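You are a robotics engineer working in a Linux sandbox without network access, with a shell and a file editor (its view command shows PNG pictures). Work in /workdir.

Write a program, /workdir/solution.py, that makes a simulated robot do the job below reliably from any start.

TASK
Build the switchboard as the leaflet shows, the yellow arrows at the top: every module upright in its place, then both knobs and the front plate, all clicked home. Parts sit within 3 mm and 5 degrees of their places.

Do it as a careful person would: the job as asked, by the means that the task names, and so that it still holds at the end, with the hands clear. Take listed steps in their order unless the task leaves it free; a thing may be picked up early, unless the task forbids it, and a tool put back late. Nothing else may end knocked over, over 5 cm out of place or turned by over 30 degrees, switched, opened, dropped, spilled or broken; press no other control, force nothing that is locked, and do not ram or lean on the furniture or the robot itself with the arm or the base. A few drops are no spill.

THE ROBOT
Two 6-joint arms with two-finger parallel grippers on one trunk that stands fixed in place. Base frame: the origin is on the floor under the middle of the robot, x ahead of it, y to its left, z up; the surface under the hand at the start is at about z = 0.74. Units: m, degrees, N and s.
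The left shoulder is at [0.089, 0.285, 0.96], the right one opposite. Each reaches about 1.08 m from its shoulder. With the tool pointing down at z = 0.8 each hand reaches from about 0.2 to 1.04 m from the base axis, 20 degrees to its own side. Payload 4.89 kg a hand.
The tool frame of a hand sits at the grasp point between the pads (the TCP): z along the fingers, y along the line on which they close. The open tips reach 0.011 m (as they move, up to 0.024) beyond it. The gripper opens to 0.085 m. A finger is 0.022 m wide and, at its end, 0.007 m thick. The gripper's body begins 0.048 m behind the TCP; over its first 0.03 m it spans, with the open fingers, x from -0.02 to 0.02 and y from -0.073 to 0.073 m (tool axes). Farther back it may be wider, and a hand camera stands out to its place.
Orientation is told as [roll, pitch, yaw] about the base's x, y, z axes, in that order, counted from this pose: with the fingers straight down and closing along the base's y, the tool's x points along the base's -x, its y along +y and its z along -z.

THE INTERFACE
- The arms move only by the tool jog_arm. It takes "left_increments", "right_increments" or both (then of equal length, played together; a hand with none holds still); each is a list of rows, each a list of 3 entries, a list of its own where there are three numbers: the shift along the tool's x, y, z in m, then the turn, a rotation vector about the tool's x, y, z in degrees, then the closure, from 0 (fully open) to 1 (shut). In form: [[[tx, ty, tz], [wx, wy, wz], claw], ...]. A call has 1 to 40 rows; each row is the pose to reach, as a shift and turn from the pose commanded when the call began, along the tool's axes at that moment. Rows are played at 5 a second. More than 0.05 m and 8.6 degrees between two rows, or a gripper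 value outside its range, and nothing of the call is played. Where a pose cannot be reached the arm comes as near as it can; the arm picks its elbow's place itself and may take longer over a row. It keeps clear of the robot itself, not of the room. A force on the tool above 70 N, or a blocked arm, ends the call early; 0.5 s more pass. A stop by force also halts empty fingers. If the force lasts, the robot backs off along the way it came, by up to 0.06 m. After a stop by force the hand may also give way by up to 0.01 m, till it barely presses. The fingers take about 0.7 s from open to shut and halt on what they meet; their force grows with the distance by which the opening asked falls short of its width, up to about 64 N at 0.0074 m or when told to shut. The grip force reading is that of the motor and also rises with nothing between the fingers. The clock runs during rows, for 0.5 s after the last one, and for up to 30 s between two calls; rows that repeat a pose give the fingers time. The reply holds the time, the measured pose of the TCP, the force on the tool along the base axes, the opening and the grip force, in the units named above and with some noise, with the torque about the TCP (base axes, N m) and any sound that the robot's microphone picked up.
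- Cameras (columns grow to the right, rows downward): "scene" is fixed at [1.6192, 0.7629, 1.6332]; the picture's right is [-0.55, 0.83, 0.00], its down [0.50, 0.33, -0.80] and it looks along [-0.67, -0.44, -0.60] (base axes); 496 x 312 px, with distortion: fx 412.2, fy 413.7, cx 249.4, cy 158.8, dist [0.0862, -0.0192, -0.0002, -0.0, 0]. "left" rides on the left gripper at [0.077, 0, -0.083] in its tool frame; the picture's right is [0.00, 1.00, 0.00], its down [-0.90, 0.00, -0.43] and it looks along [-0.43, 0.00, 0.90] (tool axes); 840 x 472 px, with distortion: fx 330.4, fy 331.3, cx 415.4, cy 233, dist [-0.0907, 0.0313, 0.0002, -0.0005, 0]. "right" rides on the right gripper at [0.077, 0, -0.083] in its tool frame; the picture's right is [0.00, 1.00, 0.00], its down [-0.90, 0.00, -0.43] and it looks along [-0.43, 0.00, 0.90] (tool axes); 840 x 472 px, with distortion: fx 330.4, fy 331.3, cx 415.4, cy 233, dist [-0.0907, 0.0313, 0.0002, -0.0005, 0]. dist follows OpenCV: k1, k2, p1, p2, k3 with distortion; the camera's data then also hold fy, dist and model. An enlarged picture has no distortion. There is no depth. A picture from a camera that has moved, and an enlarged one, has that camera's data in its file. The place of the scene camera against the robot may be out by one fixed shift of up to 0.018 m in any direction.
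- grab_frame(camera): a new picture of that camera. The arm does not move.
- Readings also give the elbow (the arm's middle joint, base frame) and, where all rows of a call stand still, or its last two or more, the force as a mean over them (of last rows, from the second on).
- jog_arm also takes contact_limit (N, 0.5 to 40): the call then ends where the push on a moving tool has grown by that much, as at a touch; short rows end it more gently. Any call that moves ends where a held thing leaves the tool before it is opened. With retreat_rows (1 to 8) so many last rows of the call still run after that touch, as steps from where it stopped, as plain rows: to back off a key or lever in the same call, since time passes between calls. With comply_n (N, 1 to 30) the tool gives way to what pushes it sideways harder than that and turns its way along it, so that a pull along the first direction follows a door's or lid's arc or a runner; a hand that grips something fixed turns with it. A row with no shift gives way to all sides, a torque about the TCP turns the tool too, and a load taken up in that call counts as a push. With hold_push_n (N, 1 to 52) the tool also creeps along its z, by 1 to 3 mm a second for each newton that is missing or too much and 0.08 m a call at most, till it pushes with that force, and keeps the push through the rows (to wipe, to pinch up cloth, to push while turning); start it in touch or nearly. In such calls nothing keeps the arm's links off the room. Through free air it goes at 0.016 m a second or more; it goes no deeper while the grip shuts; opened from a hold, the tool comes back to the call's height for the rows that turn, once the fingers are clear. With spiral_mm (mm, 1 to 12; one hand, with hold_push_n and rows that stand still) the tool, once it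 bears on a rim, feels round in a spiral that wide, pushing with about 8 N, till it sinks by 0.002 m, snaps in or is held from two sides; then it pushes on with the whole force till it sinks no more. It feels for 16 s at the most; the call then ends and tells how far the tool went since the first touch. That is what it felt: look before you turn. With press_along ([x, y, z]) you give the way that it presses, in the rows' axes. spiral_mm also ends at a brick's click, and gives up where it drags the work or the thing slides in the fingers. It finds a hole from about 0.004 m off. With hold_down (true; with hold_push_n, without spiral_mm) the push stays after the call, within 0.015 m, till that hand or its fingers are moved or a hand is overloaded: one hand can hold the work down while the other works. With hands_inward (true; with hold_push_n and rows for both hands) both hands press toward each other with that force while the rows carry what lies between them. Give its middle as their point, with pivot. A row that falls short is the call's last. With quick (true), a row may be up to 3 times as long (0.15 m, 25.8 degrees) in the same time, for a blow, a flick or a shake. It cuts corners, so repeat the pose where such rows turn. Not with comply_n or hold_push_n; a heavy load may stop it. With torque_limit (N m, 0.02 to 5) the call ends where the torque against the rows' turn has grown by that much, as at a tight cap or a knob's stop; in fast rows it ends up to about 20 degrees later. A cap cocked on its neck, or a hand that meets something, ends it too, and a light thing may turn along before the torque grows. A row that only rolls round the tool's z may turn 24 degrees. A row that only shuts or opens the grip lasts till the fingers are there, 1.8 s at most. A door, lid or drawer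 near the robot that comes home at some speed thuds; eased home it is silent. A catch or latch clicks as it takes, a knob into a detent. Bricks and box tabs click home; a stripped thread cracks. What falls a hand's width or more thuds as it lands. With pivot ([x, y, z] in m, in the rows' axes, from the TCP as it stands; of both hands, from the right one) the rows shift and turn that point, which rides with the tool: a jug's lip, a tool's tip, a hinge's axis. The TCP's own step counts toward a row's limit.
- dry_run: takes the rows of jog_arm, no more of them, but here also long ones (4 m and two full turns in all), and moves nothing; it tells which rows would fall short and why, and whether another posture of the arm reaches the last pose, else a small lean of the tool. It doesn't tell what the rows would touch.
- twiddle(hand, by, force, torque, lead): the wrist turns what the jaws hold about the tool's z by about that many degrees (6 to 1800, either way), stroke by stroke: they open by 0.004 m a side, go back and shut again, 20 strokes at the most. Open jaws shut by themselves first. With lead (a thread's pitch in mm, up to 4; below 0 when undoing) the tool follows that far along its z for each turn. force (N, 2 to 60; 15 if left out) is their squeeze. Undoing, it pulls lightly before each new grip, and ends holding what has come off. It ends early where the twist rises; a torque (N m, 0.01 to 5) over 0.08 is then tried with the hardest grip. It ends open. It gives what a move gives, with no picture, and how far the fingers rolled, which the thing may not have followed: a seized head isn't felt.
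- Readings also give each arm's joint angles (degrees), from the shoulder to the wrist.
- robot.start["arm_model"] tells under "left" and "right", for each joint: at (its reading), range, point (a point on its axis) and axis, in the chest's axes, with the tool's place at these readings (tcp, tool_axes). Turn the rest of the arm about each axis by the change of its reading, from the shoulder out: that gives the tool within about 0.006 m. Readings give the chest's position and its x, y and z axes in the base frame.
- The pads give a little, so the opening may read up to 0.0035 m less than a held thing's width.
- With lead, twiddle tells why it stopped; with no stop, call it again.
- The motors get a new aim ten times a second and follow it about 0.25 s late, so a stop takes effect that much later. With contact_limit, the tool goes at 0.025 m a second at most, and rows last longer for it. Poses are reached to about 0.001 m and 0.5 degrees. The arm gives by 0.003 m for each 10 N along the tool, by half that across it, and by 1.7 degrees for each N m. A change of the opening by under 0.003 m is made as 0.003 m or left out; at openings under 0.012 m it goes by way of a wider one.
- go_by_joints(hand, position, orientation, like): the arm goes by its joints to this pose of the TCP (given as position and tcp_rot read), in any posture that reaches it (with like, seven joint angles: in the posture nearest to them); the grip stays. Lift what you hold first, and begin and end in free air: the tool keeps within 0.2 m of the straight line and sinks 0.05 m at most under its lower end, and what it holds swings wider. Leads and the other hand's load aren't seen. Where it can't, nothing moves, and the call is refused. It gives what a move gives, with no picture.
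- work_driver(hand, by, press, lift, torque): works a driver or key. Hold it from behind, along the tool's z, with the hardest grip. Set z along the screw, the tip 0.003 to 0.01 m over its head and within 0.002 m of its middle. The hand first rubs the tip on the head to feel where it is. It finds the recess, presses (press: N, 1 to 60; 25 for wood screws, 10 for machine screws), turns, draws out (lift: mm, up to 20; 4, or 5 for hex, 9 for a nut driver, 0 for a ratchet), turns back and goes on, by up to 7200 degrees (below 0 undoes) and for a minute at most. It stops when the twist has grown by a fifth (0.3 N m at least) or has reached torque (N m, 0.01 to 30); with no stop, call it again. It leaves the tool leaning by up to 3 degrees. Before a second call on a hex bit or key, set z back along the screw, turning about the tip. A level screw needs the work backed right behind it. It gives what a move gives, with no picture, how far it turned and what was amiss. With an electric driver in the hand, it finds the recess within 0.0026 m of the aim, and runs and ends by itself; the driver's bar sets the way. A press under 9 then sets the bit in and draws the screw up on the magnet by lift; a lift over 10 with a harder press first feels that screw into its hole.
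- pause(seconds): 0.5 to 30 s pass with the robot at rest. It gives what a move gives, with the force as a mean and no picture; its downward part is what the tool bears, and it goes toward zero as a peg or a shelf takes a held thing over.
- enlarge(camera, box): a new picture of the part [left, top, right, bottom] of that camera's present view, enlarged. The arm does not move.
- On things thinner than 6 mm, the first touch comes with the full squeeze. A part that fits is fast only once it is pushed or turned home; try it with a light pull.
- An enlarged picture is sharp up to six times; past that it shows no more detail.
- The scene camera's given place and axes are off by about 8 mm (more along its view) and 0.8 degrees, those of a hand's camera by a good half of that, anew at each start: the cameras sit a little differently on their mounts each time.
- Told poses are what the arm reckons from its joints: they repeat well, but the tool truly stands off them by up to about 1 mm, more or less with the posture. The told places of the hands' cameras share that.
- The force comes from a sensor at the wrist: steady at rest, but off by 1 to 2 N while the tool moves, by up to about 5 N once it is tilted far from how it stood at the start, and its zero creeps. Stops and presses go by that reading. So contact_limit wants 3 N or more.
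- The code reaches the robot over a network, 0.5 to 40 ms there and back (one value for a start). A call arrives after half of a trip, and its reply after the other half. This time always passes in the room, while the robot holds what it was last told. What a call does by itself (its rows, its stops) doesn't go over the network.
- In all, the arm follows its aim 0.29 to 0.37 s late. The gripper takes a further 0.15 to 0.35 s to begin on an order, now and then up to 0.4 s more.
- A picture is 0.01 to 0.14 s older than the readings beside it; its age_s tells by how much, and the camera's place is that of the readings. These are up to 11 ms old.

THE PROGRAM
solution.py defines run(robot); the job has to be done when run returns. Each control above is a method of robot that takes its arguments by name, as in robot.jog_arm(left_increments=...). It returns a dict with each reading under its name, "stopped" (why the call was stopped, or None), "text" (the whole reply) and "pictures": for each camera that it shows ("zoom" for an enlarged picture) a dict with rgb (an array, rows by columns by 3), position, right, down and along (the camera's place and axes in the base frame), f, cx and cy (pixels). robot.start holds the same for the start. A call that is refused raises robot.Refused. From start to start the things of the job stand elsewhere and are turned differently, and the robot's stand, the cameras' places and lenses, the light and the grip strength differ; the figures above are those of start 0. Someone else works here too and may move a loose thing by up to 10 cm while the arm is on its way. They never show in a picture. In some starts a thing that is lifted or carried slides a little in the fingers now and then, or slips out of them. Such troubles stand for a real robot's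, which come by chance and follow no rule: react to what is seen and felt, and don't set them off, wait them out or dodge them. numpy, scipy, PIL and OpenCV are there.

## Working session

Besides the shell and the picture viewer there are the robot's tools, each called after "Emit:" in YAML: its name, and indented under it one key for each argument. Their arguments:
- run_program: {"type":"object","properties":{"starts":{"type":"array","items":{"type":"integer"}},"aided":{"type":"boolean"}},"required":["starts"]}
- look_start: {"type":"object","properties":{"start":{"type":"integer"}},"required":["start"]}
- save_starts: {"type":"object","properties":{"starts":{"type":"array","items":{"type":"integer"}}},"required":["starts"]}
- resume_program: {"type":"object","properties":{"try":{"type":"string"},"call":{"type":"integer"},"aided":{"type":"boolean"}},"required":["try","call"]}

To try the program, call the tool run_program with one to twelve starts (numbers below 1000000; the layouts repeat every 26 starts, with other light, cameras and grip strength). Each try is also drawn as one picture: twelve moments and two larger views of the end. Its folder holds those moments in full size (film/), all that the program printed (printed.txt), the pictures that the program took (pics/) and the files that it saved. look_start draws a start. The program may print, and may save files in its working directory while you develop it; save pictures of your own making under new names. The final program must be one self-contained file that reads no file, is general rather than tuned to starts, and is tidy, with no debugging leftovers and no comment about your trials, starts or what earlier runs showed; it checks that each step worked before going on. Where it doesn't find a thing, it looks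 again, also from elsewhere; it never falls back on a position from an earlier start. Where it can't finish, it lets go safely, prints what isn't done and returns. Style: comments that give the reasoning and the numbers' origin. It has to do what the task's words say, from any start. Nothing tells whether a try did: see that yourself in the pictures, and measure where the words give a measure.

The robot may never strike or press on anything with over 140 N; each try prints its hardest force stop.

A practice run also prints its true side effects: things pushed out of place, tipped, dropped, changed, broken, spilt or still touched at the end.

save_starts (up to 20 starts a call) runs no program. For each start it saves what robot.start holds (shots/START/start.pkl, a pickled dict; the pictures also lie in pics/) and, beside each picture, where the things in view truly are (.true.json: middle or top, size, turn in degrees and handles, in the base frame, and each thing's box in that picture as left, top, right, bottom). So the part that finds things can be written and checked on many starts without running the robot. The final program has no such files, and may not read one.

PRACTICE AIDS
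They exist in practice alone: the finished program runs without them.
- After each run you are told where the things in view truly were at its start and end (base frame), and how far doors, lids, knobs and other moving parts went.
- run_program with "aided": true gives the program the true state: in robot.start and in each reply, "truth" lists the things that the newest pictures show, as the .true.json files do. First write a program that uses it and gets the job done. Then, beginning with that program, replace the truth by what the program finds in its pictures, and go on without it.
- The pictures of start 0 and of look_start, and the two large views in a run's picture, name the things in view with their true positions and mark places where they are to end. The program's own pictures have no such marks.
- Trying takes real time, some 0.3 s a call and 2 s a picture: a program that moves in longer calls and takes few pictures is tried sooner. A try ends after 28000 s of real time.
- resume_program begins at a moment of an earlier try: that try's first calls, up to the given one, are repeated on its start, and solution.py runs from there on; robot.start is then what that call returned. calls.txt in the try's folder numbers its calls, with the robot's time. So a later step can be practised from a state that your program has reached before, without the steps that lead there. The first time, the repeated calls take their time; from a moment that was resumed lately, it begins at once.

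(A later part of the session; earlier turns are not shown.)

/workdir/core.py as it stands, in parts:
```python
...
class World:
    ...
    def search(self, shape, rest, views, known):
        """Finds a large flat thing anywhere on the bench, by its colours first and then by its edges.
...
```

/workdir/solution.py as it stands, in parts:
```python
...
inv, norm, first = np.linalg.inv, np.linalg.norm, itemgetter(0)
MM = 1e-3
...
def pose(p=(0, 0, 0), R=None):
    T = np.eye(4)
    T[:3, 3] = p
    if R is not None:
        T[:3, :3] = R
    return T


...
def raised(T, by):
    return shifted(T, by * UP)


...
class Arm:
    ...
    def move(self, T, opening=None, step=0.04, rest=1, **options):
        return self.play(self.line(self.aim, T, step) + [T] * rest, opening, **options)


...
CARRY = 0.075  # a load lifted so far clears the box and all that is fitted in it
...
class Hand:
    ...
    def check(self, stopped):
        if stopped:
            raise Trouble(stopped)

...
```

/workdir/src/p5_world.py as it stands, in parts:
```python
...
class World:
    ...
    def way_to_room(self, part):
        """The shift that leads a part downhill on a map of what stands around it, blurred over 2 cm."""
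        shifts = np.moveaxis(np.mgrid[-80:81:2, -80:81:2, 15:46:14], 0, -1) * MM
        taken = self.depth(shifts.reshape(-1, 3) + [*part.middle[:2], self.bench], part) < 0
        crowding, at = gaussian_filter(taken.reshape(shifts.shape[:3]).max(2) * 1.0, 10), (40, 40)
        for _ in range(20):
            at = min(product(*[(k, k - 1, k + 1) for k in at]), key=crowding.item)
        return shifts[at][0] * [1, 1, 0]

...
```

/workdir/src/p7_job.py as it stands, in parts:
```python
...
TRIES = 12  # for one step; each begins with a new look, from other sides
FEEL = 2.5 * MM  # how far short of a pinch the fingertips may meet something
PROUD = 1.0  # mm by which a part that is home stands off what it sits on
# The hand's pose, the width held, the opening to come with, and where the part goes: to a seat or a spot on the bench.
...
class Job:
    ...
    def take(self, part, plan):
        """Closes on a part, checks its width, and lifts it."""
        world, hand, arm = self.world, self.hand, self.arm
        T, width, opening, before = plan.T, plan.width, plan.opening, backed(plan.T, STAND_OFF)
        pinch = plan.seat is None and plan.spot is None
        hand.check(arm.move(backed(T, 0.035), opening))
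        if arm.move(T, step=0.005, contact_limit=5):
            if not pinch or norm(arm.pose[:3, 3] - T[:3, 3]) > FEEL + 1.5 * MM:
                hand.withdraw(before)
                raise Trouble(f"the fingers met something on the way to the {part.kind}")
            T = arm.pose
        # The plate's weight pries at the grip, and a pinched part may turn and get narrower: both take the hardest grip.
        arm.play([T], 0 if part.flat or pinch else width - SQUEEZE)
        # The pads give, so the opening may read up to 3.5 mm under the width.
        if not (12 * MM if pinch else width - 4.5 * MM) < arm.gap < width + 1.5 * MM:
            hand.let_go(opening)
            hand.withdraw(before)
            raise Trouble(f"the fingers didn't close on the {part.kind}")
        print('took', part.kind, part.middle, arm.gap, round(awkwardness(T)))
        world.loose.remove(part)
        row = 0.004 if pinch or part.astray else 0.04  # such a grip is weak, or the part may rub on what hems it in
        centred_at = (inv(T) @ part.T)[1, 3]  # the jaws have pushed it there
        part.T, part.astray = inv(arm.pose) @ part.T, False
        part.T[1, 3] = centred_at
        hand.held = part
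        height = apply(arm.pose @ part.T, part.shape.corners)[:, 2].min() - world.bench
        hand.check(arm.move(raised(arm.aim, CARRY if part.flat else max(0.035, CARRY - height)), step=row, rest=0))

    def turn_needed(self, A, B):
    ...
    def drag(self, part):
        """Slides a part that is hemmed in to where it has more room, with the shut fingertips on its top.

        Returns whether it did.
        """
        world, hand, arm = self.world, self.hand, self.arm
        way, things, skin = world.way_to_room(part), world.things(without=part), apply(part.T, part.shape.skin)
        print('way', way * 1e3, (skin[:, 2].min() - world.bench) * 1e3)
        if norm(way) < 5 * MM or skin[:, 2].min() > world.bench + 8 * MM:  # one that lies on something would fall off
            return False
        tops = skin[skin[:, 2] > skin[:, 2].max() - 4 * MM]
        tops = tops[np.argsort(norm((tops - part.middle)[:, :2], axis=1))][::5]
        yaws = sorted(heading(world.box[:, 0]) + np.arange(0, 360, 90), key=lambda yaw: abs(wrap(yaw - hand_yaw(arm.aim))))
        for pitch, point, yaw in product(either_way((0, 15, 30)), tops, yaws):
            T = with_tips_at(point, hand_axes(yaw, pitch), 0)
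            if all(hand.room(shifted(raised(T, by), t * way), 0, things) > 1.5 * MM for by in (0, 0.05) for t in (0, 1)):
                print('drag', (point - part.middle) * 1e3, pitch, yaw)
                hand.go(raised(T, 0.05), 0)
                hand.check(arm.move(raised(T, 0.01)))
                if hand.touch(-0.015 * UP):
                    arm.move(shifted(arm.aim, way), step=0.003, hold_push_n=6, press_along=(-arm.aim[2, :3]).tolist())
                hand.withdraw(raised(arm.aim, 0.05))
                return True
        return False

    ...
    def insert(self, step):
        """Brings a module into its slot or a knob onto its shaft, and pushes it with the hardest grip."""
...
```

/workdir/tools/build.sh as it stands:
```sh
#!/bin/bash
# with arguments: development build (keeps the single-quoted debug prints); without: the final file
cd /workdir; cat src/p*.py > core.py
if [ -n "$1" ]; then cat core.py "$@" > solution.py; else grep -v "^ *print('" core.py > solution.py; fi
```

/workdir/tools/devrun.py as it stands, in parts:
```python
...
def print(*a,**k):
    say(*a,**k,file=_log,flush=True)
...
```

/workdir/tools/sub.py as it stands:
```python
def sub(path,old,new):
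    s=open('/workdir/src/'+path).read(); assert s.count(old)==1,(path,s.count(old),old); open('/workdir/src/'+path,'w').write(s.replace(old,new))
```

```bash
cd /workdir && python3 - <<'E'
import sys; sys.path.insert(0,'tools')
from sub import sub
sub('p5_world.py','''        """The shift that leads a part downhill on a map of what stands around it, blurred over 2 cm."""
''','''        """The shift that leads a part downhill on a map of what stands around it.

        The map has cells of 2 mm, with the part at (40, 40), and covers the heights up to the box's top. It is blurred
        over a module's width, and the way is a module's length at most.
        """
''')
sub('p7_job.py','''FEEL = 2.5 * MM  # how far short of a pinch the fingertips may meet something
''','''FEEL = 2.5 * MM  # how far short of a pinch the fingertips may meet something: as far as they reach past its point
''')
sub('p7_job.py','''norm(arm.pose[:3, 3] - T[:3, 3]) > FEEL + 1.5 * MM:
''','''norm(arm.pose[:3, 3] - T[:3, 3]) > FEEL + 1.5 * MM:  # the arm may stop 1.5 mm high
''')
sub('p7_job.py','''        Returns whether it did.
        """
        world, hand, arm = self.world, self.hand, self.arm
        way, things''','''        They press with 6 N, just over the force sensor's error. Returns whether it did.
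        """
        world, hand, arm = self.world, self.hand, self.arm
        way, things''')
sub('p7_job.py','''        hand.check(arm.move(raised(arm.aim, CARRY if part.flat else max(0.035, CARRY - height)), step=row, rest=0))
''','''        lifted = raised(arm.aim, CARRY if part.flat else max(0.035, CARRY - height))
        hand.check(arm.move(lifted, step=0.004 if gently else 0.04, rest=0))
''')
sub('p7_job.py','''        row = 0.004 if pinch or part.astray else 0.04  # such a grip is weak, or the part may rub on what hems it in
''','''        gently = pinch or part.astray  # a pinch is weak, and a fallen part may rub on what hems it in
''')
E
tools/build.sh; grep -n "print(" solution.py; python3 -c "import solution"; awk '{print length}' solution.py | sort -n | tail -3; grep -n -i -E "trial|start [0-9]|earlier run|debug|TODO" solution.py; python3 -m pyflakes solution.py 2>&1 | head; grep -n -E "open\(|pickle|truth" solution.py; cp solution.py final_036.py; rm -rf src_036; cp -r src src_036; md5sum solution.py
```

```text
1945:                print(f"Trouble: {trouble}")
1972:        print("The switchboard is built.")
1974:        print(f"Not done ({error}):", ", ".join(step.kind for step in job.to_do))
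126
126
126
python3.13: No module named pyflakes
8196d6e1ba43e909a91716f5068667c4  solution.py
```

Emit:
run_program:
  starts: [76,77,78,79,80,81,82,83,84,85,86,87]

```text
start 76: the program ran to its end; ended at 665 s after 389 calls; force stops 0; side effects: none; picture: runs/036_start76/film.png
truly, at the start (base frame, m): switchboard box middle [0.833, 0.082, 0.763], turned 87.0 degrees; two-way switch middle [0.579, 0.233, 0.758], turned -157.0 degrees; light switch middle [0.72, 0.242, 0.758], turned 163.0 degrees; light switch middle [0.518, 0.075, 0.758], turned 154.0 degrees; light switch middle [0.69, 0.003, 0.758], turned -166.0 degrees; bell push middle [0.386, 0.282, 0.751], turned -67.0 degrees; two-way switch middle [0.434, 0.148, 0.758], turned -152.0 degrees; fan regulator middle [0.641, 0.219, 0.762], turned 4.0 degrees; light switch middle [0.667, 0.083, 0.758], turned 135.0 degrees; light switch middle [0.501, 0.3, 0.758], turned 162.0 degrees; light dimmer middle [0.353, 0.124, 0.762], turned 170.0 degrees; five-pin insert middle [0.59, 0.332, 0.756], turned 88.0 degrees; power switch middle [0.503, 0.211, 0.758], turned 177.0 degrees; phone charger insert middle [0.834, 0.245, 0.75], turned 51.0 degrees; five-pin insert middle [0.347, 0.209, 0.756], turned 66.0 degrees; white fan knob middle [0.947, 0.299, 0.748], turned 126.0 degrees
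truly, at the end (base frame, m): switchboard box middle [0.815, 0.096, 0.763], turned 87.0 degrees; two-way switch middle [0.752, 0.156, 0.783], turned 87.0 degrees; light switch middle [0.748, 0.088, 0.783], turned 87.0 degrees; light switch middle [0.815, 0.108, 0.783], turned 87.0 degrees; light switch middle [0.814, 0.085, 0.783], turned 87.0 degrees; bell push middle [0.751, 0.133, 0.783], turned 87.0 degrees; two-way switch middle [0.746, 0.043, 0.783], turned 87.0 degrees; fan regulator middle [0.813, 0.051, 0.787], turned 87.0 degrees; light switch middle [0.747, 0.066, 0.783], turned 87.0 degrees; light switch middle [0.749, 0.111, 0.783], turned 87.0 degrees; light dimmer middle [0.817, 0.141, 0.787], turned 87.0 degrees; five-pin insert middle [0.883, 0.138, 0.781], turned 87.0 degrees; power switch middle [0.88, 0.082, 0.783], turned 87.0 degrees; phone charger insert middle [0.881, 0.104, 0.781], turned 87.0 degrees; five-pin insert middle [0.878, 0.048, 0.781], turned 87.0 degrees; white fan knob middle [0.813, 0.051, 0.806], turned 123.0 degrees
The switchboard is built.

start 77: the program ran to its end; ended at 705 s after 395 calls; force stops 1, the hardest at 70 N; side effects: none; picture: runs/036_start77/film.png
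truly, at the start (base frame, m): switchboard box middle [0.834, 0.258, 0.763], turned 95.0 degrees; two-way switch middle [0.624, 0.157, 0.758], turned -177.0 degrees; light switch middle [0.617, 0.249, 0.758], turned 164.0 degrees; light switch middle [0.538, 0.128, 0.751], turned -8.0 degrees; light switch middle [0.699, 0.117, 0.758], turned 158.0 degrees; bell push middle [0.516, -0.092, 0.751], turned -111.0 degrees; two-way switch middle [0.413, 0.0, 0.758], turned 154.0 degrees; fan regulator middle [0.875, 0.056, 0.762], turned 139.0 degrees; light switch middle [0.634, 0.085, 0.758], turned -161.0 degrees; light switch middle [0.453, 0.156, 0.758], turned 164.0 degrees; light dimmer middle [0.495, 0.23, 0.762], turned 171.0 degrees; five-pin insert middle [0.78, 0.082, 0.756], turned 92.0 degrees; power switch middle [0.402, 0.225, 0.758], turned 165.0 degrees; phone charger insert middle [0.691, -0.018, 0.75], turned 145.0 degrees; five-pin insert middle [0.789, -0.008, 0.756], turned 89.0 degrees; white fan knob middle [1.008, 0.333, 0.748], turned -145.0 degrees
truly, at the end (base frame, m): switchboard box middle [0.843, 0.257, 0.763], turned 95.0 degrees; two-way switch middle [0.782, 0.196, 0.783], turned 94.0 degrees; light switch middle [0.844, 0.246, 0.783], turned 95.0 degrees; light switch middle [0.843, 0.269, 0.783], turned 94.0 degrees; light switch middle [0.78, 0.218, 0.783], turned 95.0 degrees; bell push middle [0.775, 0.286, 0.783], turned 94.0 degrees; two-way switch middle [0.773, 0.308, 0.783], turned 95.0 degrees; fan regulator middle [0.847, 0.212, 0.787], turned 95.0 degrees; light switch middle [0.779, 0.241, 0.783], turned 95.0 degrees; light switch middle [0.777, 0.263, 0.783], turned 95.0 degrees; light dimmer middle [0.84,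 0.302, 0.787], turned 95.0 degrees; five-pin insert middle [0.913, 0.218, 0.781], turned 95.0 degrees; power switch middle [0.91, 0.251, 0.783], turned 95.0 degrees; phone charger insert middle [0.909, 0.274, 0.781], turned 94.0 degrees; five-pin insert middle [0.906, 0.307, 0.781], turned 95.0 degrees; white fan knob middle [0.847, 0.212, 0.806], turned -175.0 degrees
The switchboard is built.

start 78: the program ran to its end; ended at 712 s after 385 calls; force stops 0; side effects: none; picture: runs/036_start78/film.png
truly, at the start (base frame, m): switchboard box middle [0.863, 0.237, 0.763], turned 179.0 degrees; two-way switch middle [0.575, 0.314, 0.758], turned 167.0 degrees; light switch middle [0.716, 0.324, 0.758], turned -165.0 degrees; light switch middle [0.559, 0.22, 0.758], turned -151.0 degrees; light switch middle [0.778, 0.05, 0.758], turned 171.0 degrees; bell push middle [0.31, 0.224, 0.751], turned -45.0 degrees; two-way switch middle [0.495, 0.216, 0.751], turned 34.0 degrees; fan regulator middle [0.677, 0.163, 0.762], turned -84.0 degrees; light switch middle [0.609, 0.008, 0.758], turned -178.0 degrees; light switch middle [0.523, 0.313, 0.758], turned 155.0 degrees; light dimmer middle [0.514, -0.011, 0.762], turned 109.0 degrees; five-pin insert middle [0.645, 0.233, 0.756], turned -92.0 degrees; power switch middle [0.428, 0.243, 0.758], turned -179.0 degrees; phone charger insert middle [0.701, -0.058, 0.75], turned -97.0 degrees; five-pin insert middle [0.371, 0.146, 0.756], turned 64.0 degrees; white fan knob middle [1.024, 0.296, 0.748], turned -63.0 degrees
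truly, at the end (base frame, m): switchboard box middle [0.867, 0.237, 0.763], turned 180.0 degrees; two-way switch middle [0.923, 0.17, 0.783], turned -180.0 degrees; light switch middle [0.856, 0.171, 0.783], turned 180.0 degrees; light switch middle [0.856, 0.237, 0.783], turned 180.0 degrees; light switch middle [0.879, 0.237, 0.783], turned 180.0 degrees; bell push middle [0.833, 0.171, 0.783], turned 180.0 degrees; two-way switch middle [0.811, 0.171, 0.783], turned 180.0 degrees; fan regulator middle [0.912, 0.236, 0.787], turned 180.0 degrees; light switch middle [0.901, 0.171, 0.783], turned 180.0 degrees; light switch middle [0.878, 0.171, 0.783], turned 180.0 degrees; light dimmer middle [0.822, 0.237, 0.787], turned 180.0 degrees; five-pin insert middle [0.823, 0.303, 0.781], turned 180.0 degrees; power switch middle [0.879, 0.303, 0.783], turned 180.0 degrees; phone charger insert middle [0.857, 0.303, 0.781], turned 180.0 degrees; five-pin insert middle [0.913, 0.302, 0.781], turned 180.0 degrees; white fan knob middle [0.912, 0.236, 0.806], turned -66.0 degrees
The switchboard is built.

start 79: the program ran to its end; ended at 900 s after 503 calls; force stops 1, the hardest at 70 N; side effects: none; picture: runs/036_start79/film.png
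truly, at the start (base frame, m): switchboard box middle [0.86, 0.078, 0.763], turned -170.0 degrees; two-way switch middle [0.561, 0.28, 0.758], turned 142.0 degrees; light switch middle [0.69, 0.298, 0.751], turned 177.0 degrees; light switch middle [0.504, 0.184, 0.758], turned 169.0 degrees; light switch middle [0.667, 0.105, 0.758], turned 139.0 degrees; bell push middle [0.545, -0.056, 0.751], turned -29.0 degrees; two-way switch middle [0.386, 0.136, 0.751], turned 30.0 degrees; fan regulator middle [0.373, 0.284, 0.762], turned 138.0 degrees; light switch middle [0.547, 0.037, 0.751], turned 92.0 degrees; light switch middle [0.489, 0.307, 0.758], turned -158.0 degrees; light dimmer middle [0.618, -0.027, 0.762], turned -84.0 degrees; five-pin insert middle [0.568, 0.126, 0.756], turned 154.0 degrees; power switch middle [0.452, 0.193, 0.758], turned 168.0 degrees; phone charger insert middle [0.691, 0.179, 0.75], turned 47.0 degrees; five-pin insert middle [0.843, 0.277, 0.756], turned -81.0 degrees; white fan knob middle [0.902, 0.252, 0.748], turned -173.0 degrees
truly, at the end (base frame, m): switchboard box middle [0.838, 0.083, 0.763], turned -173.0 degrees; two-way switch middle [0.902, 0.025, 0.783], turned -173.0 degrees; light switch middle [0.849, 0.085, 0.783], turned -173.0 degrees; light switch middle [0.835, 0.016, 0.783], turned -172.0 degrees; light switch middle [0.857, 0.019, 0.783], turned -172.0 degrees; bell push middle [0.813, 0.013, 0.783], turned -173.0 degrees; two-way switch middle [0.79, 0.011, 0.783], turned -172.0 degrees; fan regulator middle [0.882, 0.089, 0.787], turned -173.0 degrees; light switch middle [0.826, 0.082, 0.783], turned -173.0 degrees; light switch middle [0.88, 0.022, 0.783], turned -172.0 degrees; light dimmer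 middle [0.793, 0.077, 0.787], turned -172.0 degrees; five-pin insert middle [0.784, 0.143, 0.781], turned -173.0 degrees; power switch middle [0.84, 0.15, 0.783], turned -173.0 degrees; phone charger insert middle [0.818, 0.147, 0.781], turned -173.0 degrees; five-pin insert middle [0.874, 0.155, 0.781], turned -173.0 degrees; white fan knob middle [0.882, 0.089, 0.806], turned -162.0 degrees
Trouble: the box isn't where it was
Trouble: stopped in row 2 (left hand): the held thing left the tool; the commanded pose is now the measured one
Trouble: stopped in row 9 (left hand): the held thing left the tool; the commanded pose is now the measured one
The switchboard is built.

start 80: the program ran to its end; ended at 650 s after 360 calls; force stops 0; side effects: none; picture: runs/036_start80/film.png
truly, at the start (base frame, m): switchboard box middle [0.804, 0.195, 0.763], turned -177.0 degrees; two-way switch middle [0.575, 0.171, 0.758], turned -156.0 degrees; light switch middle [0.666, 0.331, 0.758], turned -173.0 degrees; light switch middle [0.524, -0.005, 0.758], turned 166.0 degrees; light switch middle [0.638, 0.137, 0.751], turned -33.0 degrees; bell push middle [0.464, 0.042, 0.751], turned -3.0 degrees; two-way switch middle [0.4, 0.133, 0.758], turned 177.0 degrees; fan regulator middle [0.732, 0.011, 0.762], turned 80.0 degrees; light switch middle [0.586, -0.034, 0.758], turned 171.0 degrees; light switch middle [0.496, 0.3, 0.758], turned 149.0 degrees; light dimmer middle [0.423, 0.283, 0.762], turned 122.0 degrees; five-pin insert middle [0.587, 0.309, 0.756], turned -130.0 degrees; power switch middle [0.446, 0.211, 0.758], turned 146.0 degrees; phone charger insert middle [0.819, -0.01, 0.75], turned 50.0 degrees; five-pin insert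 middle [0.344, 0.234, 0.756], turned -146.0 degrees; white fan knob middle [0.978, 0.279, 0.748], turned 144.0 degrees
truly, at the end (base frame, m): switchboard box middle [0.809, 0.194, 0.763], turned -177.0 degrees; two-way switch middle [0.869, 0.132, 0.783], turned -177.0 degrees; light switch middle [0.802, 0.128, 0.783], turned -177.0 degrees; light switch middle [0.847, 0.13, 0.783], turned -177.0 degrees; light switch middle [0.798, 0.194, 0.783], turned -177.0 degrees; bell push middle [0.779, 0.126, 0.783], turned -177.0 degrees; two-way switch middle [0.757, 0.125, 0.783], turned -177.0 degrees; fan regulator middle [0.854, 0.197, 0.787], turned -177.0 degrees; light switch middle [0.824, 0.129, 0.783], turned -177.0 degrees; light switch middle [0.821, 0.195, 0.783], turned -177.0 degrees; light dimmer middle [0.764, 0.192, 0.787], turned -177.0 degrees; five-pin insert middle [0.761, 0.258, 0.781], turned -177.0 degrees; power switch middle [0.817, 0.261, 0.783], turned -177.0 degrees; phone charger insert middle [0.794, 0.26, 0.781], turned -176.0 degrees; five-pin insert middle [0.85, 0.263, 0.781], turned -177.0 degrees; white fan knob middle [0.854, 0.197, 0.806], turned 147.0 degrees
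The switchboard is built.

start 81: the program ran to its end; ended at 835 s after 449 calls; force stops 0; side effects: none; picture: runs/036_start81/film.png
truly, at the start (base frame, m): switchboard box middle [0.805, 0.212, 0.763], turned 179.0 degrees; two-way switch middle [0.649, 0.194, 0.758], turned -153.0 degrees; light switch middle [0.675, 0.284, 0.758], turned 160.0 degrees; light switch middle [0.479, 0.069, 0.758], turned -164.0 degrees; light switch middle [0.78, -0.038, 0.758], turned 167.0 degrees; bell push middle [0.407, 0.047, 0.751], turned 41.0 degrees; two-way switch middle [0.386, 0.169, 0.751], turned -44.0 degrees; fan regulator middle [0.605, 0.294, 0.762], turned -129.0 degrees; light switch middle [0.579, 0.16, 0.758], turned 152.0 degrees; light switch middle [0.524, 0.334, 0.758], turned -168.0 degrees; light dimmer middle [0.756, 0.039, 0.762], turned 65.0 degrees; five-pin insert middle [0.438, 0.315, 0.756], turned -73.0 degrees; power switch middle [0.477, 0.222, 0.758], turned 147.0 degrees; phone charger insert middle [0.849, 0.052, 0.75], turned -18.0 degrees; five-pin insert middle [0.546, -0.032, 0.756], turned -79.0 degrees; white fan knob middle [0.959, 0.225, 0.748], turned -82.0 degrees
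truly, at the end (base frame, m): switchboard box middle [0.817, 0.212, 0.763], turned 179.0 degrees; two-way switch middle [0.872, 0.145, 0.783], turned 179.0 degrees; light switch middle [0.827, 0.145, 0.783], turned 179.0 degrees; light switch middle [0.805, 0.212, 0.783], turned 179.0 degrees; light switch middle [0.804, 0.146, 0.783], turned 179.0 degrees; bell push middle [0.782, 0.146, 0.783], turned 179.0 degrees; two-way switch middle [0.759, 0.147, 0.783], turned 179.0 degrees; fan regulator middle [0.862, 0.211, 0.787], turned 179.0 degrees; light switch middle [0.828, 0.211, 0.783], turned 179.0 degrees; light switch middle [0.849, 0.145, 0.783], turned 179.0 degrees; light dimmer middle [0.772, 0.212, 0.787], turned 179.0 degrees; five-pin insert middle [0.863, 0.277, 0.781], turned 179.0 degrees; power switch middle [0.829, 0.277, 0.783], turned 179.0 degrees; phone charger insert middle [0.807, 0.278, 0.781], turned 179.0 degrees; five-pin insert middle [0.773, 0.278, 0.781], turned 179.0 degrees; white fan knob middle [0.862, 0.211, 0.806], turned -77.0 degrees
Trouble: stopped in row 13 (left hand): the held thing left the tool; the commanded pose is now the measured one
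The switchboard is built.

start 82: the program ran to its end; ended at 722 s after 400 calls; force stops 0; side effects: none; picture: runs/036_start82/film.png
truly, at the start (base frame, m): switchboard box middle [0.82, 0.233, 0.763], turned -178.0 degrees; two-way switch middle [0.657, 0.2, 0.758], turned 151.0 degrees; light switch middle [0.685, 0.344, 0.758], turned -171.0 degrees; light switch middle [0.512, 0.158, 0.751], turned -52.0 degrees; light switch middle [0.683, 0.067, 0.758], turned -169.0 degrees; bell push middle [0.395, 0.045, 0.751], turned -61.0 degrees; two-way switch middle [0.562, 0.245, 0.751], turned -94.0 degrees; fan regulator middle [0.82, 0.05, 0.762], turned -179.0 degrees; light switch middle [0.585, 0.051, 0.758], turned -161.0 degrees; light switch middle [0.49, 0.23, 0.758], turned 146.0 degrees; light dimmer middle [0.438, 0.343, 0.762], turned -168.0 degrees; five-pin insert middle [0.293, 0.308, 0.756], turned -96.0 degrees; power switch middle [0.44, 0.268, 0.758], turned 175.0 degrees; phone charger insert middle [0.58, 0.183, 0.75], turned -171.0 degrees; five-pin insert middle [0.584, 0.335, 0.756], turned 77.0 degrees; white fan knob middle [0.928, 0.391, 0.748], turned -163.0 degrees
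truly, at the end (base frame, m): switchboard box middle [0.831, 0.231, 0.763], turned -178.0 degrees; two-way switch middle [0.89, 0.168, 0.783], turned -178.0 degrees; light switch middle [0.842, 0.232, 0.783], turned -178.0 degrees; light switch middle [0.82, 0.231, 0.783], turned -178.0 degrees; light switch middle [0.845, 0.166, 0.783], turned -178.0 degrees; bell push middle [0.8, 0.164, 0.783], turned -178.0 degrees; two-way switch middle [0.777, 0.163, 0.783], turned -178.0 degrees; fan regulator middle [0.876, 0.233, 0.787], turned -178.0 degrees; light switch middle [0.867, 0.167, 0.783], turned -178.0 degrees; light switch middle [0.822, 0.165, 0.783], turned -178.0 degrees; light dimmer middle [0.786, 0.23, 0.787], turned -178.0 degrees; five-pin insert middle [0.784, 0.296, 0.781], turned -178.0 degrees; power switch middle [0.84, 0.298, 0.783], turned -178.0 degrees; phone charger insert middle [0.817, 0.297, 0.781], turned -178.0 degrees; five-pin insert middle [0.873, 0.299, 0.781], turned -178.0 degrees; white fan knob middle [0.876, 0.233, 0.806], turned -161.0 degrees
The switchboard is built.

start 83: the program ran to its end; ended at 735 s after 428 calls; force stops 0; side effects: none; picture: runs/036_start83/film.png
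truly, at the start (base frame, m): switchboard box middle [0.819, 0.32, 0.763], turned -136.0 degrees; two-way switch middle [0.679, 0.166, 0.758], turned -142.0 degrees; light switch middle [0.678, 0.273, 0.751], turned 33.0 degrees; light switch middle [0.687, 0.005, 0.751], turned -117.0 degrees; light switch middle [0.756, 0.17, 0.758], turned -128.0 degrees; bell push middle [0.556, 0.049, 0.751], turned -161.0 degrees; two-way switch middle [0.601, -0.025, 0.758], turned -126.0 degrees; fan regulator middle [0.538, 0.266, 0.762], turned -56.0 degrees; light switch middle [0.727, 0.065, 0.758], turned -154.0 degrees; light switch middle [0.514, 0.184, 0.758], turned -129.0 degrees; light dimmer middle [0.809, -0.008, 0.762], turned 50.0 degrees; five-pin insert middle [0.723, 0.472, 0.756], turned -134.0 degrees; power switch middle [0.596, 0.154, 0.758], turned -154.0 degrees; phone charger insert middle [0.889, 0.44, 0.75], turned -153.0 degrees; five-pin insert middle [0.463, 0.154, 0.756], turned -131.0 degrees; white fan knob middle [0.863, 0.55, 0.748], turned -155.0 degrees
truly, at the end (base frame, m): switchboard box middle [0.824, 0.32, 0.763], turned -135.0 degrees; two-way switch middle [0.83, 0.234, 0.783], turned -135.0 degrees; light switch middle [0.832, 0.328, 0.783], turned -135.0 degrees; light switch middle [0.816, 0.312, 0.783], turned -136.0 degrees; light switch middle [0.862, 0.265, 0.783], turned -136.0 degrees; bell push middle [0.846, 0.249, 0.783], turned -135.0 degrees; two-way switch middle [0.91, 0.312, 0.783], turned -135.0 degrees; fan regulator middle [0.856, 0.352, 0.787], turned -135.0 degrees; light switch middle [0.894, 0.297, 0.783], turned -136.0 degrees; light switch middle [0.878, 0.281, 0.783], turned -136.0 degrees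; light dimmer middle [0.792, 0.288, 0.787], turned -136.0 degrees; five-pin insert middle [0.81, 0.399, 0.781], turned -135.0 degrees; power switch middle [0.786, 0.375, 0.783], turned -135.0 degrees; phone charger insert middle [0.77, 0.359, 0.781], turned -135.0 degrees; five-pin insert middle [0.746, 0.336, 0.781], turned -136.0 degrees; white fan knob middle [0.856, 0.352, 0.806], turned -137.0 degrees
Trouble: the pictures of the box don't agree
The switchboard is built.

start 84: the program ran to its end; ended at 673 s after 392 calls; force stops 0; side effects: none; picture: runs/036_start84/film.png
truly, at the start (base frame, m): switchboard box middle [0.819, 0.084, 0.763], turned -171.0 degrees; two-way switch middle [0.562, 0.214, 0.758], turned -159.0 degrees; light switch middle [0.715, 0.325, 0.758], turned -175.0 degrees; light switch middle [0.533, 0.085, 0.758], turned -162.0 degrees; light switch middle [0.637, 0.023, 0.758], turned 172.0 degrees; bell push middle [0.628, 0.214, 0.751], turned 45.0 degrees; two-way switch middle [0.456, 0.056, 0.751], turned 56.0 degrees; fan regulator middle [0.743, 0.253, 0.762], turned -98.0 degrees; light switch middle [0.661, -0.057, 0.758], turned -175.0 degrees; light switch middle [0.559, 0.312, 0.751], turned -139.0 degrees; light dimmer middle [0.431, 0.277, 0.762], turned -104.0 degrees; five-pin insert middle [0.646, 0.122, 0.756], turned 10.0 degrees; power switch middle [0.471, 0.197, 0.758], turned 162.0 degrees; phone charger insert middle [0.487, 0.338, 0.75], turned -89.0 degrees; five-pin insert middle [0.343, 0.16, 0.756], turned -154.0 degrees; white fan knob middle [0.969, 0.323, 0.748], turned 42.0 degrees
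truly, at the end (base frame, m): switchboard box middle [0.83, 0.083, 0.763], turned -171.0 degrees; two-way switch middle [0.896, 0.026, 0.783], turned -171.0 degrees; light switch middle [0.841, 0.084, 0.783], turned -171.0 degrees; light switch middle [0.873, 0.023, 0.783], turned -171.0 degrees; light switch middle [0.851, 0.019, 0.783], turned -171.0 degrees; bell push middle [0.807, 0.012, 0.783], turned -172.0 degrees; two-way switch middle [0.784, 0.009, 0.783], turned -171.0 degrees; fan regulator middle [0.874, 0.09, 0.787], turned -171.0 degrees; light switch middle [0.829, 0.016, 0.783], turned -171.0 degrees; light switch middle [0.818, 0.081, 0.783], turned -171.0 degrees; light dimmer middle [0.785, 0.075, 0.787], turned -171.0 degrees; five-pin insert middle [0.864, 0.155, 0.781], turned -171.0 degrees; power switch middle [0.83, 0.149, 0.783], turned -171.0 degrees; phone charger insert middle [0.808, 0.146, 0.781], turned -171.0 degrees; five-pin insert middle [0.775, 0.141, 0.781], turned -171.0 degrees; white fan knob middle [0.874, 0.09, 0.806], turned 53.0 degrees
The switchboard is built.

start 85: the program ran to its end; ended at 694 s after 373 calls; force stops 0; side effects: none; picture: runs/036_start85/film.png
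truly, at the start (base frame, m): switchboard box middle [0.804, 0.046, 0.763], turned 178.0 degrees; two-way switch middle [0.647, 0.118, 0.758], turned -162.0 degrees; light switch middle [0.595, 0.198, 0.758], turned -172.0 degrees; light switch middle [0.528, 0.106, 0.751], turned 22.0 degrees; light switch middle [0.65, 0.006, 0.758], turned 163.0 degrees; bell push middle [0.346, 0.286, 0.751], turned 138.0 degrees; two-way switch middle [0.444, 0.256, 0.758], turned 163.0 degrees; fan regulator middle [0.456, -0.091, 0.762], turned 135.0 degrees; light switch middle [0.603, -0.003, 0.758], turned 174.0 degrees; light switch middle [0.525, 0.301, 0.758], turned -159.0 degrees; light dimmer middle [0.843, 0.246, 0.762], turned 55.0 degrees; five-pin insert middle [0.764, 0.208, 0.756], turned -70.0 degrees; power switch middle [0.499, 0.207, 0.758], turned -167.0 degrees; phone charger insert middle [0.524, 0.015, 0.75], turned 33.0 degrees; five-pin insert middle [0.758, 0.317, 0.756], turned 88.0 degrees; white fan knob middle [0.92, 0.3, 0.748], turned -142.0 degrees
truly, at the end (base frame, m): switchboard box middle [0.812, 0.043, 0.763], turned 179.0 degrees; two-way switch middle [0.754, -0.022, 0.783], turned 179.0 degrees; light switch middle [0.799, -0.023, 0.783], turned 179.0 degrees; light switch middle [0.801, 0.043, 0.783], turned 179.0 degrees; light switch middle [0.823, 0.043, 0.783], turned 179.0 degrees; bell push middle [0.776, -0.022, 0.783], turned 179.0 degrees; two-way switch middle [0.866, -0.024, 0.783], turned 179.0 degrees; fan regulator middle [0.857, 0.042, 0.787], turned 179.0 degrees; light switch middle [0.821, -0.023, 0.783], turned 179.0 degrees; light switch middle [0.844, -0.024, 0.783], turned 179.0 degrees; light dimmer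 middle [0.767, 0.044, 0.787], turned 179.0 degrees; five-pin insert middle [0.858, 0.108, 0.781], turned 178.0 degrees; power switch middle [0.825, 0.109, 0.783], turned 179.0 degrees; phone charger insert middle [0.802, 0.109, 0.781], turned 179.0 degrees; five-pin insert middle [0.768, 0.11, 0.781], turned 178.0 degrees; white fan knob middle [0.857, 0.042, 0.806], turned -147.0 degrees
Trouble: the fingers didn't close on the power switch
The switchboard is built.

start 86: the simulator could not run this start; take another

start 87: the program ran to its end; ended at 747 s after 418 calls; force stops 0; side effects: none; picture: runs/036_start87/film.png
truly, at the start (base frame, m): switchboard box middle [0.843, 0.249, 0.763], turned -179.0 degrees; two-way switch middle [0.573, 0.193, 0.758], turned 163.0 degrees; light switch middle [0.668, 0.346, 0.751], turned 151.0 degrees; light switch middle [0.521, 0.25, 0.758], turned 159.0 degrees; light switch middle [0.681, 0.102, 0.751], turned -5.0 degrees; bell push middle [0.358, 0.371, 0.751], turned -57.0 degrees; two-way switch middle [0.445, 0.294, 0.758], turned -146.0 degrees; fan regulator middle [0.591, 0.355, 0.762], turned 26.0 degrees; light switch middle [0.542, 0.087, 0.758], turned 177.0 degrees; light switch middle [0.521, 0.38, 0.758], turned -176.0 degrees; light dimmer middle [0.686, 0.022, 0.762], turned -107.0 degrees; five-pin insert middle [0.541, 0.006, 0.756], turned -46.0 degrees; power switch middle [0.462, 0.362, 0.758], turned 175.0 degrees; phone charger insert middle [0.769, 0.089, 0.75], turned -104.0 degrees; five-pin insert middle [0.662, 0.21, 0.756], turned -100.0 degrees; white fan knob middle [1.001, 0.354, 0.748], turned 8.0 degrees
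truly, at the end (base frame, m): switchboard box middle [0.856, 0.247, 0.763], turned -179.0 degrees; two-way switch middle [0.801, 0.179, 0.783], turned -179.0 degrees; light switch middle [0.845, 0.246, 0.783], turned -179.0 degrees; light switch middle [0.891, 0.181, 0.783], turned -179.0 degrees; light switch middle [0.867, 0.247, 0.783], turned -179.0 degrees; bell push middle [0.824, 0.18, 0.783], turned -179.0 degrees; two-way switch middle [0.914, 0.182, 0.783], turned -179.0 degrees; fan regulator middle [0.901, 0.248, 0.787], turned -179.0 degrees; light switch middle [0.869, 0.181, 0.783], turned -179.0 degrees; light switch middle [0.846, 0.18, 0.783], turned -179.0 degrees; light dimmer middle [0.811, 0.245, 0.787], turned -178.0 degrees; five-pin insert middle [0.899, 0.314, 0.781], turned -179.0 degrees; power switch middle [0.865, 0.313, 0.783], turned -178.0 degrees; phone charger insert middle [0.843, 0.312, 0.781], turned -178.0 degrees; five-pin insert middle [0.809, 0.311, 0.781], turned -179.0 degrees; white fan knob middle [0.901, 0.248, 0.806], turned 7.0 degrees
The switchboard is built.
```

```bash
cd /workdir; md5sum solution.py final_036.py; for s in 77 79; do echo == $s; ls runs/036_start$s; grep -v -E "^[0-9]+ [0-9.]+ s (jog_arm|enlarge)$" runs/036_start$s/calls.txt | head; cat runs/036_start$s/printed.txt; ls runs/036_start$s/film; done; cat tools/pics.py | head -30
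```

```text
8196d6e1ba43e909a91716f5068667c4  solution.py
8196d6e1ba43e909a91716f5068667c4  final_036.py
== 77
calls.txt
film
film.png
pics
printed.txt
solution.py
The switchboard is built.
00_0s.png
01_29s.png
02_86s.png
03_112s.png
04_147s.png
05_184s.png
06_239s.png
07_300s.png
08_373s.png
09_459s.png
10_599s.png
11_705s.png
== 79
calls.txt
film
film.png
pics
printed.txt
solution.py
Trouble: the box isn't where it was
Trouble: stopped in row 2 (left hand): the held thing left the tool; the commanded pose is now the measured one
Trouble: stopped in row 9 (left hand): the held thing left the tool; the commanded pose is now the measured one
The switchboard is built.
00_0s.png
01_28s.png
02_97s.png
03_121s.png
04_169s.png
05_209s.png
06_295s.png
07_364s.png
08_505s.png
09_636s.png
10_829s.png
11_900s.png
"""python3 tools/pics.py run_folder cols scale n n n ...  -> view/a.png   (n = call numbers of log.txt)"""
import sys,cv2,glob,json,re,pickle; from vis import *
import functools
@functools.lru_cache(None)
def index(run):
    d=f'/workdir/runs/{run}'; files=sorted(glob.glob(d+'/pics/*_zoom.png'),key=lambda f:int(f.split('/')[-1].split('_')[0])); out={}; k=0; last=None
    for l in open(d+'/log.txt'):
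        if not l.startswith('  #'): continue
        w=l.split(); n=int(w[0][1:])
        if w[1]=='look':
            if k<len(files): out[n]=(files[k],last)
            k+=1
        else:
            m=re.search(r'\[([^\]]*)\] \[([^\]]*)\] F \[[^\]]*\] \[[^\]]*\] (\S+)',l)
            last=(pose(eval(m[1]),turn('xyz',eval(m[2]))@DOWN),float(m[3]))
    return out
def state(run,call):
    fs=[(int(f.split('_')[-1][:-4]),f) for f in glob.glob(f'/workdir/runs/{run}/[sr]*_*.pkl')]
    S=pickle.load(open(max([f for f in fs if f[0]<=call] or [min(fs)])[1],'rb'))
    w=World(); P=lambda ps:[Part(*p) for p in ps]
    w.bench,w.box,w.stand,w.leaflet=S['bench'],S['box'],S['stand'],S['leaflet']
    w.top=np.unpackbits(S['top'])[:w.top.size].reshape(w.top.shape)>0
    w.bare=np.unpackbits(S.get('bare',S['top']))[:w.top.size].reshape(w.top.shape)>0
    w.loose,w.fitted=P(S['loose']),P(S['fitted'])
    return w,S
def getview(run,n,S):
    f,(T,gap)=index(run)[n]; p=json.load(open(f[:-3]+'json')); p['rgb']=cv2.imread(f)[...,::-1].copy()
    return View(p,S['mount'],S['wood'],T,gap)
if __name__=='__main__':
  d,cols,sc=sys.argv[1],int(sys.argv[2]),float(sys.argv[3])
```

View /workdir/runs/036_start77/film.png

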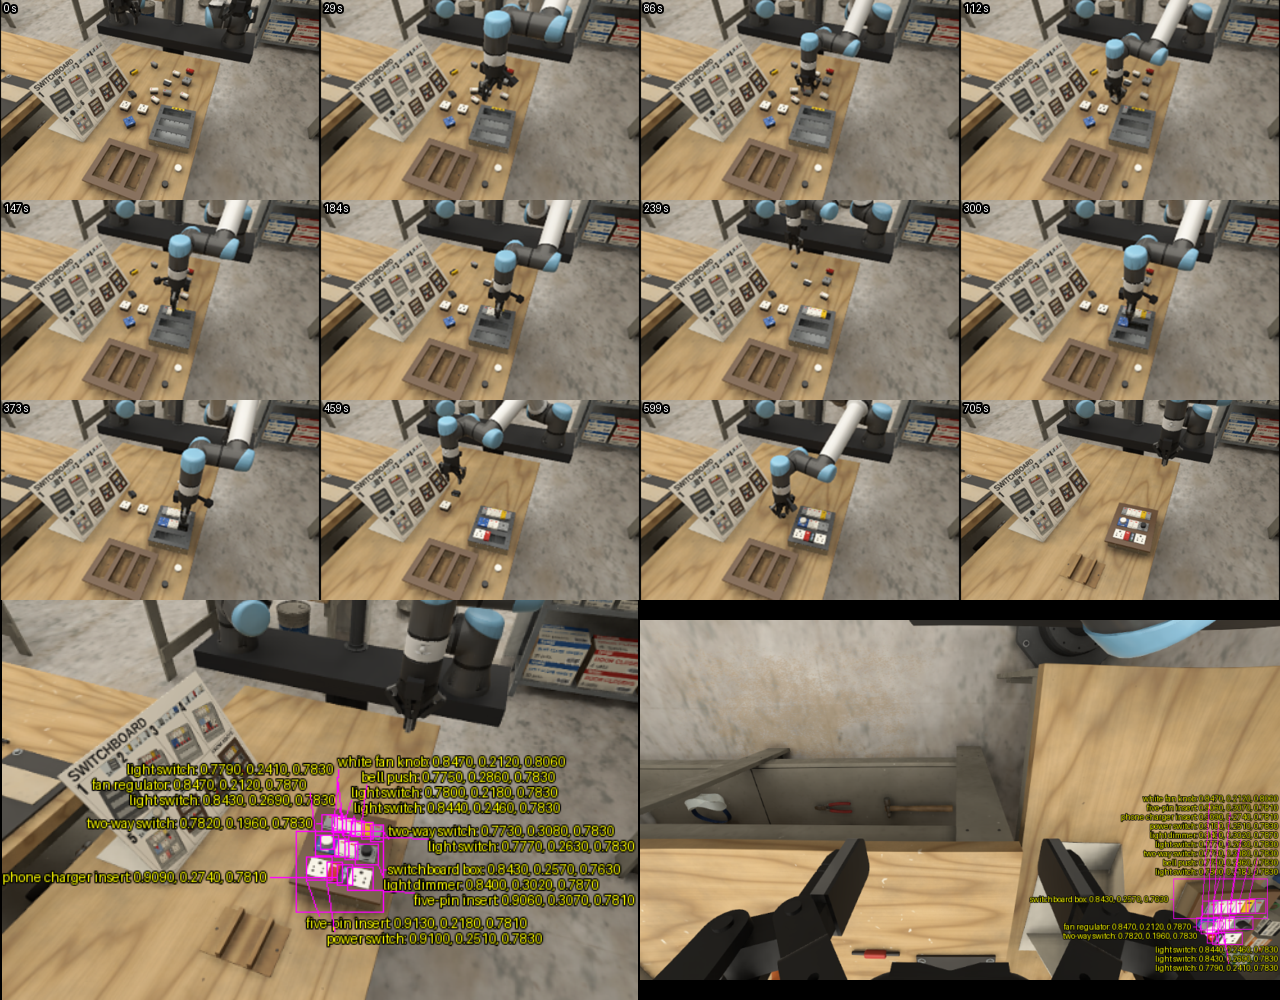

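View /workdir/runs/036_start79/film.png

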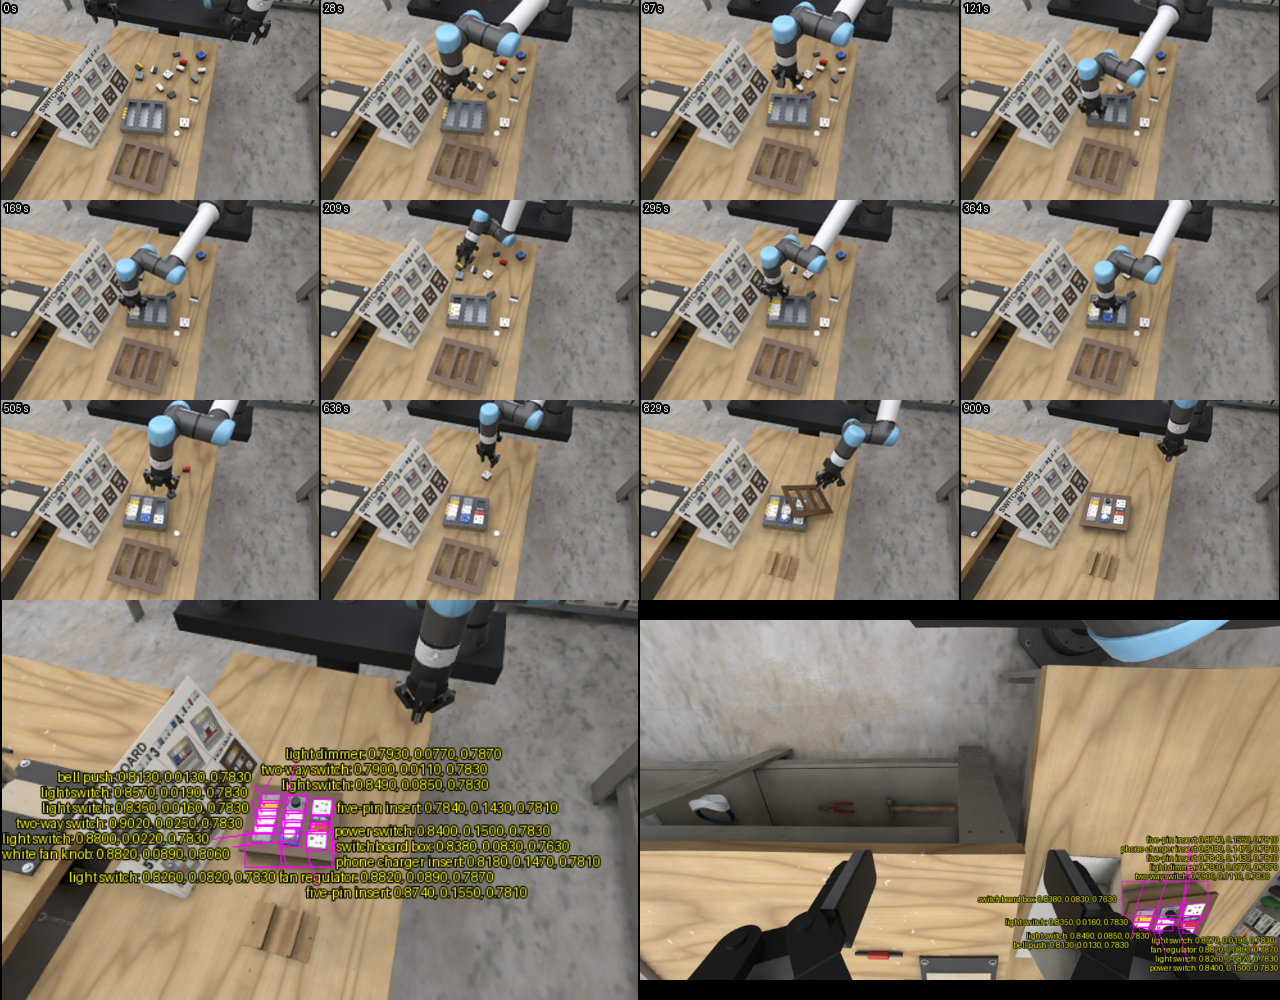

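```bash
cd /workdir && grep -l -i "force on\|above 70\|70 N" runs/0[12]*/log.txt | head -20; grep -h -i "force on\|above 70\|70 N" runs/0[12]*/log.txt | cut -c1-330 | tail -12; echo; grep -h hold_push runs/025_start5[2-5]/log.txt | awk '{print $2}' | head -0; python3 - <<'E'
import glob,re,numpy as np
d=[];F=[]
for f in glob.glob('/workdir/runs/025_*/log.txt'):
    t0=0
    for l in open(f):
        if l.startswith('  #') and 'look' not in l[:16]:
            t=float(l.split()[1])
            if 'hold_push' in l:
                d.append(t-t0); F.append(np.linalg.norm(eval(re.search(r'F (\[[^\]]*\])',l)[1])))
            t0=t
print(len(d),np.percentile(d,[0,5,50,95,100]),np.percentile(F,[0,5,50,95,100]))
E
```

```text
runs/012_start0/log.txt
runs/013_start0/log.txt
runs/015_start0/log.txt
runs/015_start11/log.txt
runs/016_start1/log.txt
runs/016_start10/log.txt
runs/016_start11/log.txt
runs/016_start12/log.txt
runs/016_start2/log.txt
runs/016_start3/log.txt
runs/016_start4/log.txt
runs/016_start5/log.txt
runs/016_start6/log.txt
runs/016_start7/log.txt
runs/016_start8/log.txt
runs/016_start9/log.txt
runs/017_start13/log.txt
runs/017_start14/log.txt
runs/017_start15/log.txt
runs/017_start16/log.txt
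  #143 272.9 12 [0.     0.0004 0.041 ] {'contact_limit': 5} [0.839, 0.0477, 0.8132] [-0.6, 0.0, 76.8] F [-0.2, 0.3, 0.9] [-0.04, 0.03, 0.0] 0.0448 62.8 stopped in row 12 (left hand): the force on the tool changed by as much as was asked; the commanded pose now lies on the row's line, as far along as the tool go
  #158 298.9 12 [-0.0004 -0.0002  0.041 ] {'contact_limit': 5} [0.8477, 0.0806, 0.813] [0.3, 0.5, -103.6] F [-0.1, 0.2, 0.6] [-0.01, 0.01, 0.02] 0.0448 56.7 stopped in row 12 (left hand): the force on the tool changed by as much as was asked; the commanded pose now lies on the row's line, as far along as the tool go
  #173 325.4 14 [-0.035  -0.0003  0.0357] {'contact_limit': 4} [0.5357, 0.2686, 0.7819] [0.5, 44.5, -89.8] F [1.5, -0.9, -0.1] [0.08, 0.14, 0.2] 0.0448 57.0 stopped in row 14 (left hand): the force on the tool changed by as much as was asked; the commanded pose now lies on the row's line, as far along as the tool go
  #186 347.9 12 [-0.0004  0.0001  0.041 ] {'contact_limit': 5} [0.854, 0.1029, 0.8166] [-0.2, 0.5, 77.2] F [-0.3, -0.5, 1.0] [0.05, -0.05, 0.0] 0.0448 56.8 stopped in row 12 (left hand): the force on the tool changed by as much as was asked; the commanded pose now lies on the row's line, as far along as the tool go
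  #201 376.2 12 [0.     0.0003 0.041 ] {'contact_limit': 5} [0.863, 0.1357, 0.8133] [-0.4, 0.0, -103.3] F [-0.3, 0.8, -0.3] [-0.12, -0.04, 0.02] 0.0448 62.8 stopped in row 12 (left hand): the force on the tool changed by as much as was asked; the commanded pose now lies on the row's line, as far along as the tool go
  #226 418.8 12 [-0.0001 -0.0001  0.041 ] {'contact_limit': 5} [0.8707, 0.0487, 0.8132] [0.2, 0.1, 77.1] F [-0.4, -0.1, -0.1] [0.0, -0.06, 0.02] 0.0448 50.8 stopped in row 12 (left hand): the force on the tool changed by as much as was asked; the commanded pose now lies on the row's line, as far along as the tool go
  #259 502.3 5 [0.    0.    0.015] {'contact_limit': 4} [0.8883, 0.1383, 0.8136] [-0.1, -0.1, -12.8] F [0.0, -0.5, 0.2] [0.07, 0.02, 0.01] 0.0 45.6 stopped in row 4 (left hand): the force on the tool changed by as much as was asked; the commanded pose now lies on the row's line, as far along as the tool got
  #285 570.6 14 [0.021  0.0002 0.0454] {'contact_limit': 4} [0.5001, 0.2198, 0.8054] [-0.3, -24.8, 31.4] F [0.3, 0.0, 0.5] [-0.06, 0.01, 0.03] 0.022 64.9 stopped in row 14 (left hand): the force on the tool changed by as much as was asked; the commanded pose now lies on the row's line, as far along as the tool go
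  #299 593.9 14 [0.0271 0.0003 0.042 ] {'contact_limit': 4} [0.4905, 0.2152, 0.7856] [-0.3, -32.9, 30.4] F [0.2, -0.3, 0.0] [0.03, -0.01, 0.06] 0.022 50.3 stopped in row 14 (left hand): the force on the tool changed by as much as was asked; the commanded pose now lies on the row's line, as far along as the tool go
  #311 614.6 12 [ 0.0001 -0.0001  0.041 ] {'contact_limit': 5} [0.879, 0.0805, 0.8138] [0.1, -0.2, 77.2] F [-0.2, 0.1, 0.7] [-0.02, 0.04, 0.02] 0.0448 56.3 stopped in row 12 (left hand): the force on the tool changed by as much as was asked; the commanded pose now lies on the row's line, as far along as the tool go
  #342 741.5 5 [-0.     0.     0.015] {'contact_limit': 4} [0.876, 0.0928, 0.8017] [-0.1, 0.1, -12.7] F [-0.2, -0.2, 1.3] [0.01, 0.03, 0.02] 0.0 45.7 stopped in row 5 (left hand): the force on the tool changed by as much as was asked; the commanded pose now lies on the row's line, as far along as the tool got
  #369 800.9 12 [0.0004 0.     0.041 ] {'contact_limit': 5} [0.8779, 0.0813, 0.8133] [0.0, -0.5, -102.7] F [0.8, 0.7, -0.2] [-0.08, 0.08, 0.0] 0.0448 50.1 stopped in row 12 (left hand): the force on the tool changed by as much as was asked; the commanded pose now lies on the row's line, as far along as the tool go

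216 [2.4 2.4 2.5 2.5 2.5] [45.28609058 49.24006719 51.02430783 52.78702304 53.35859818]
```

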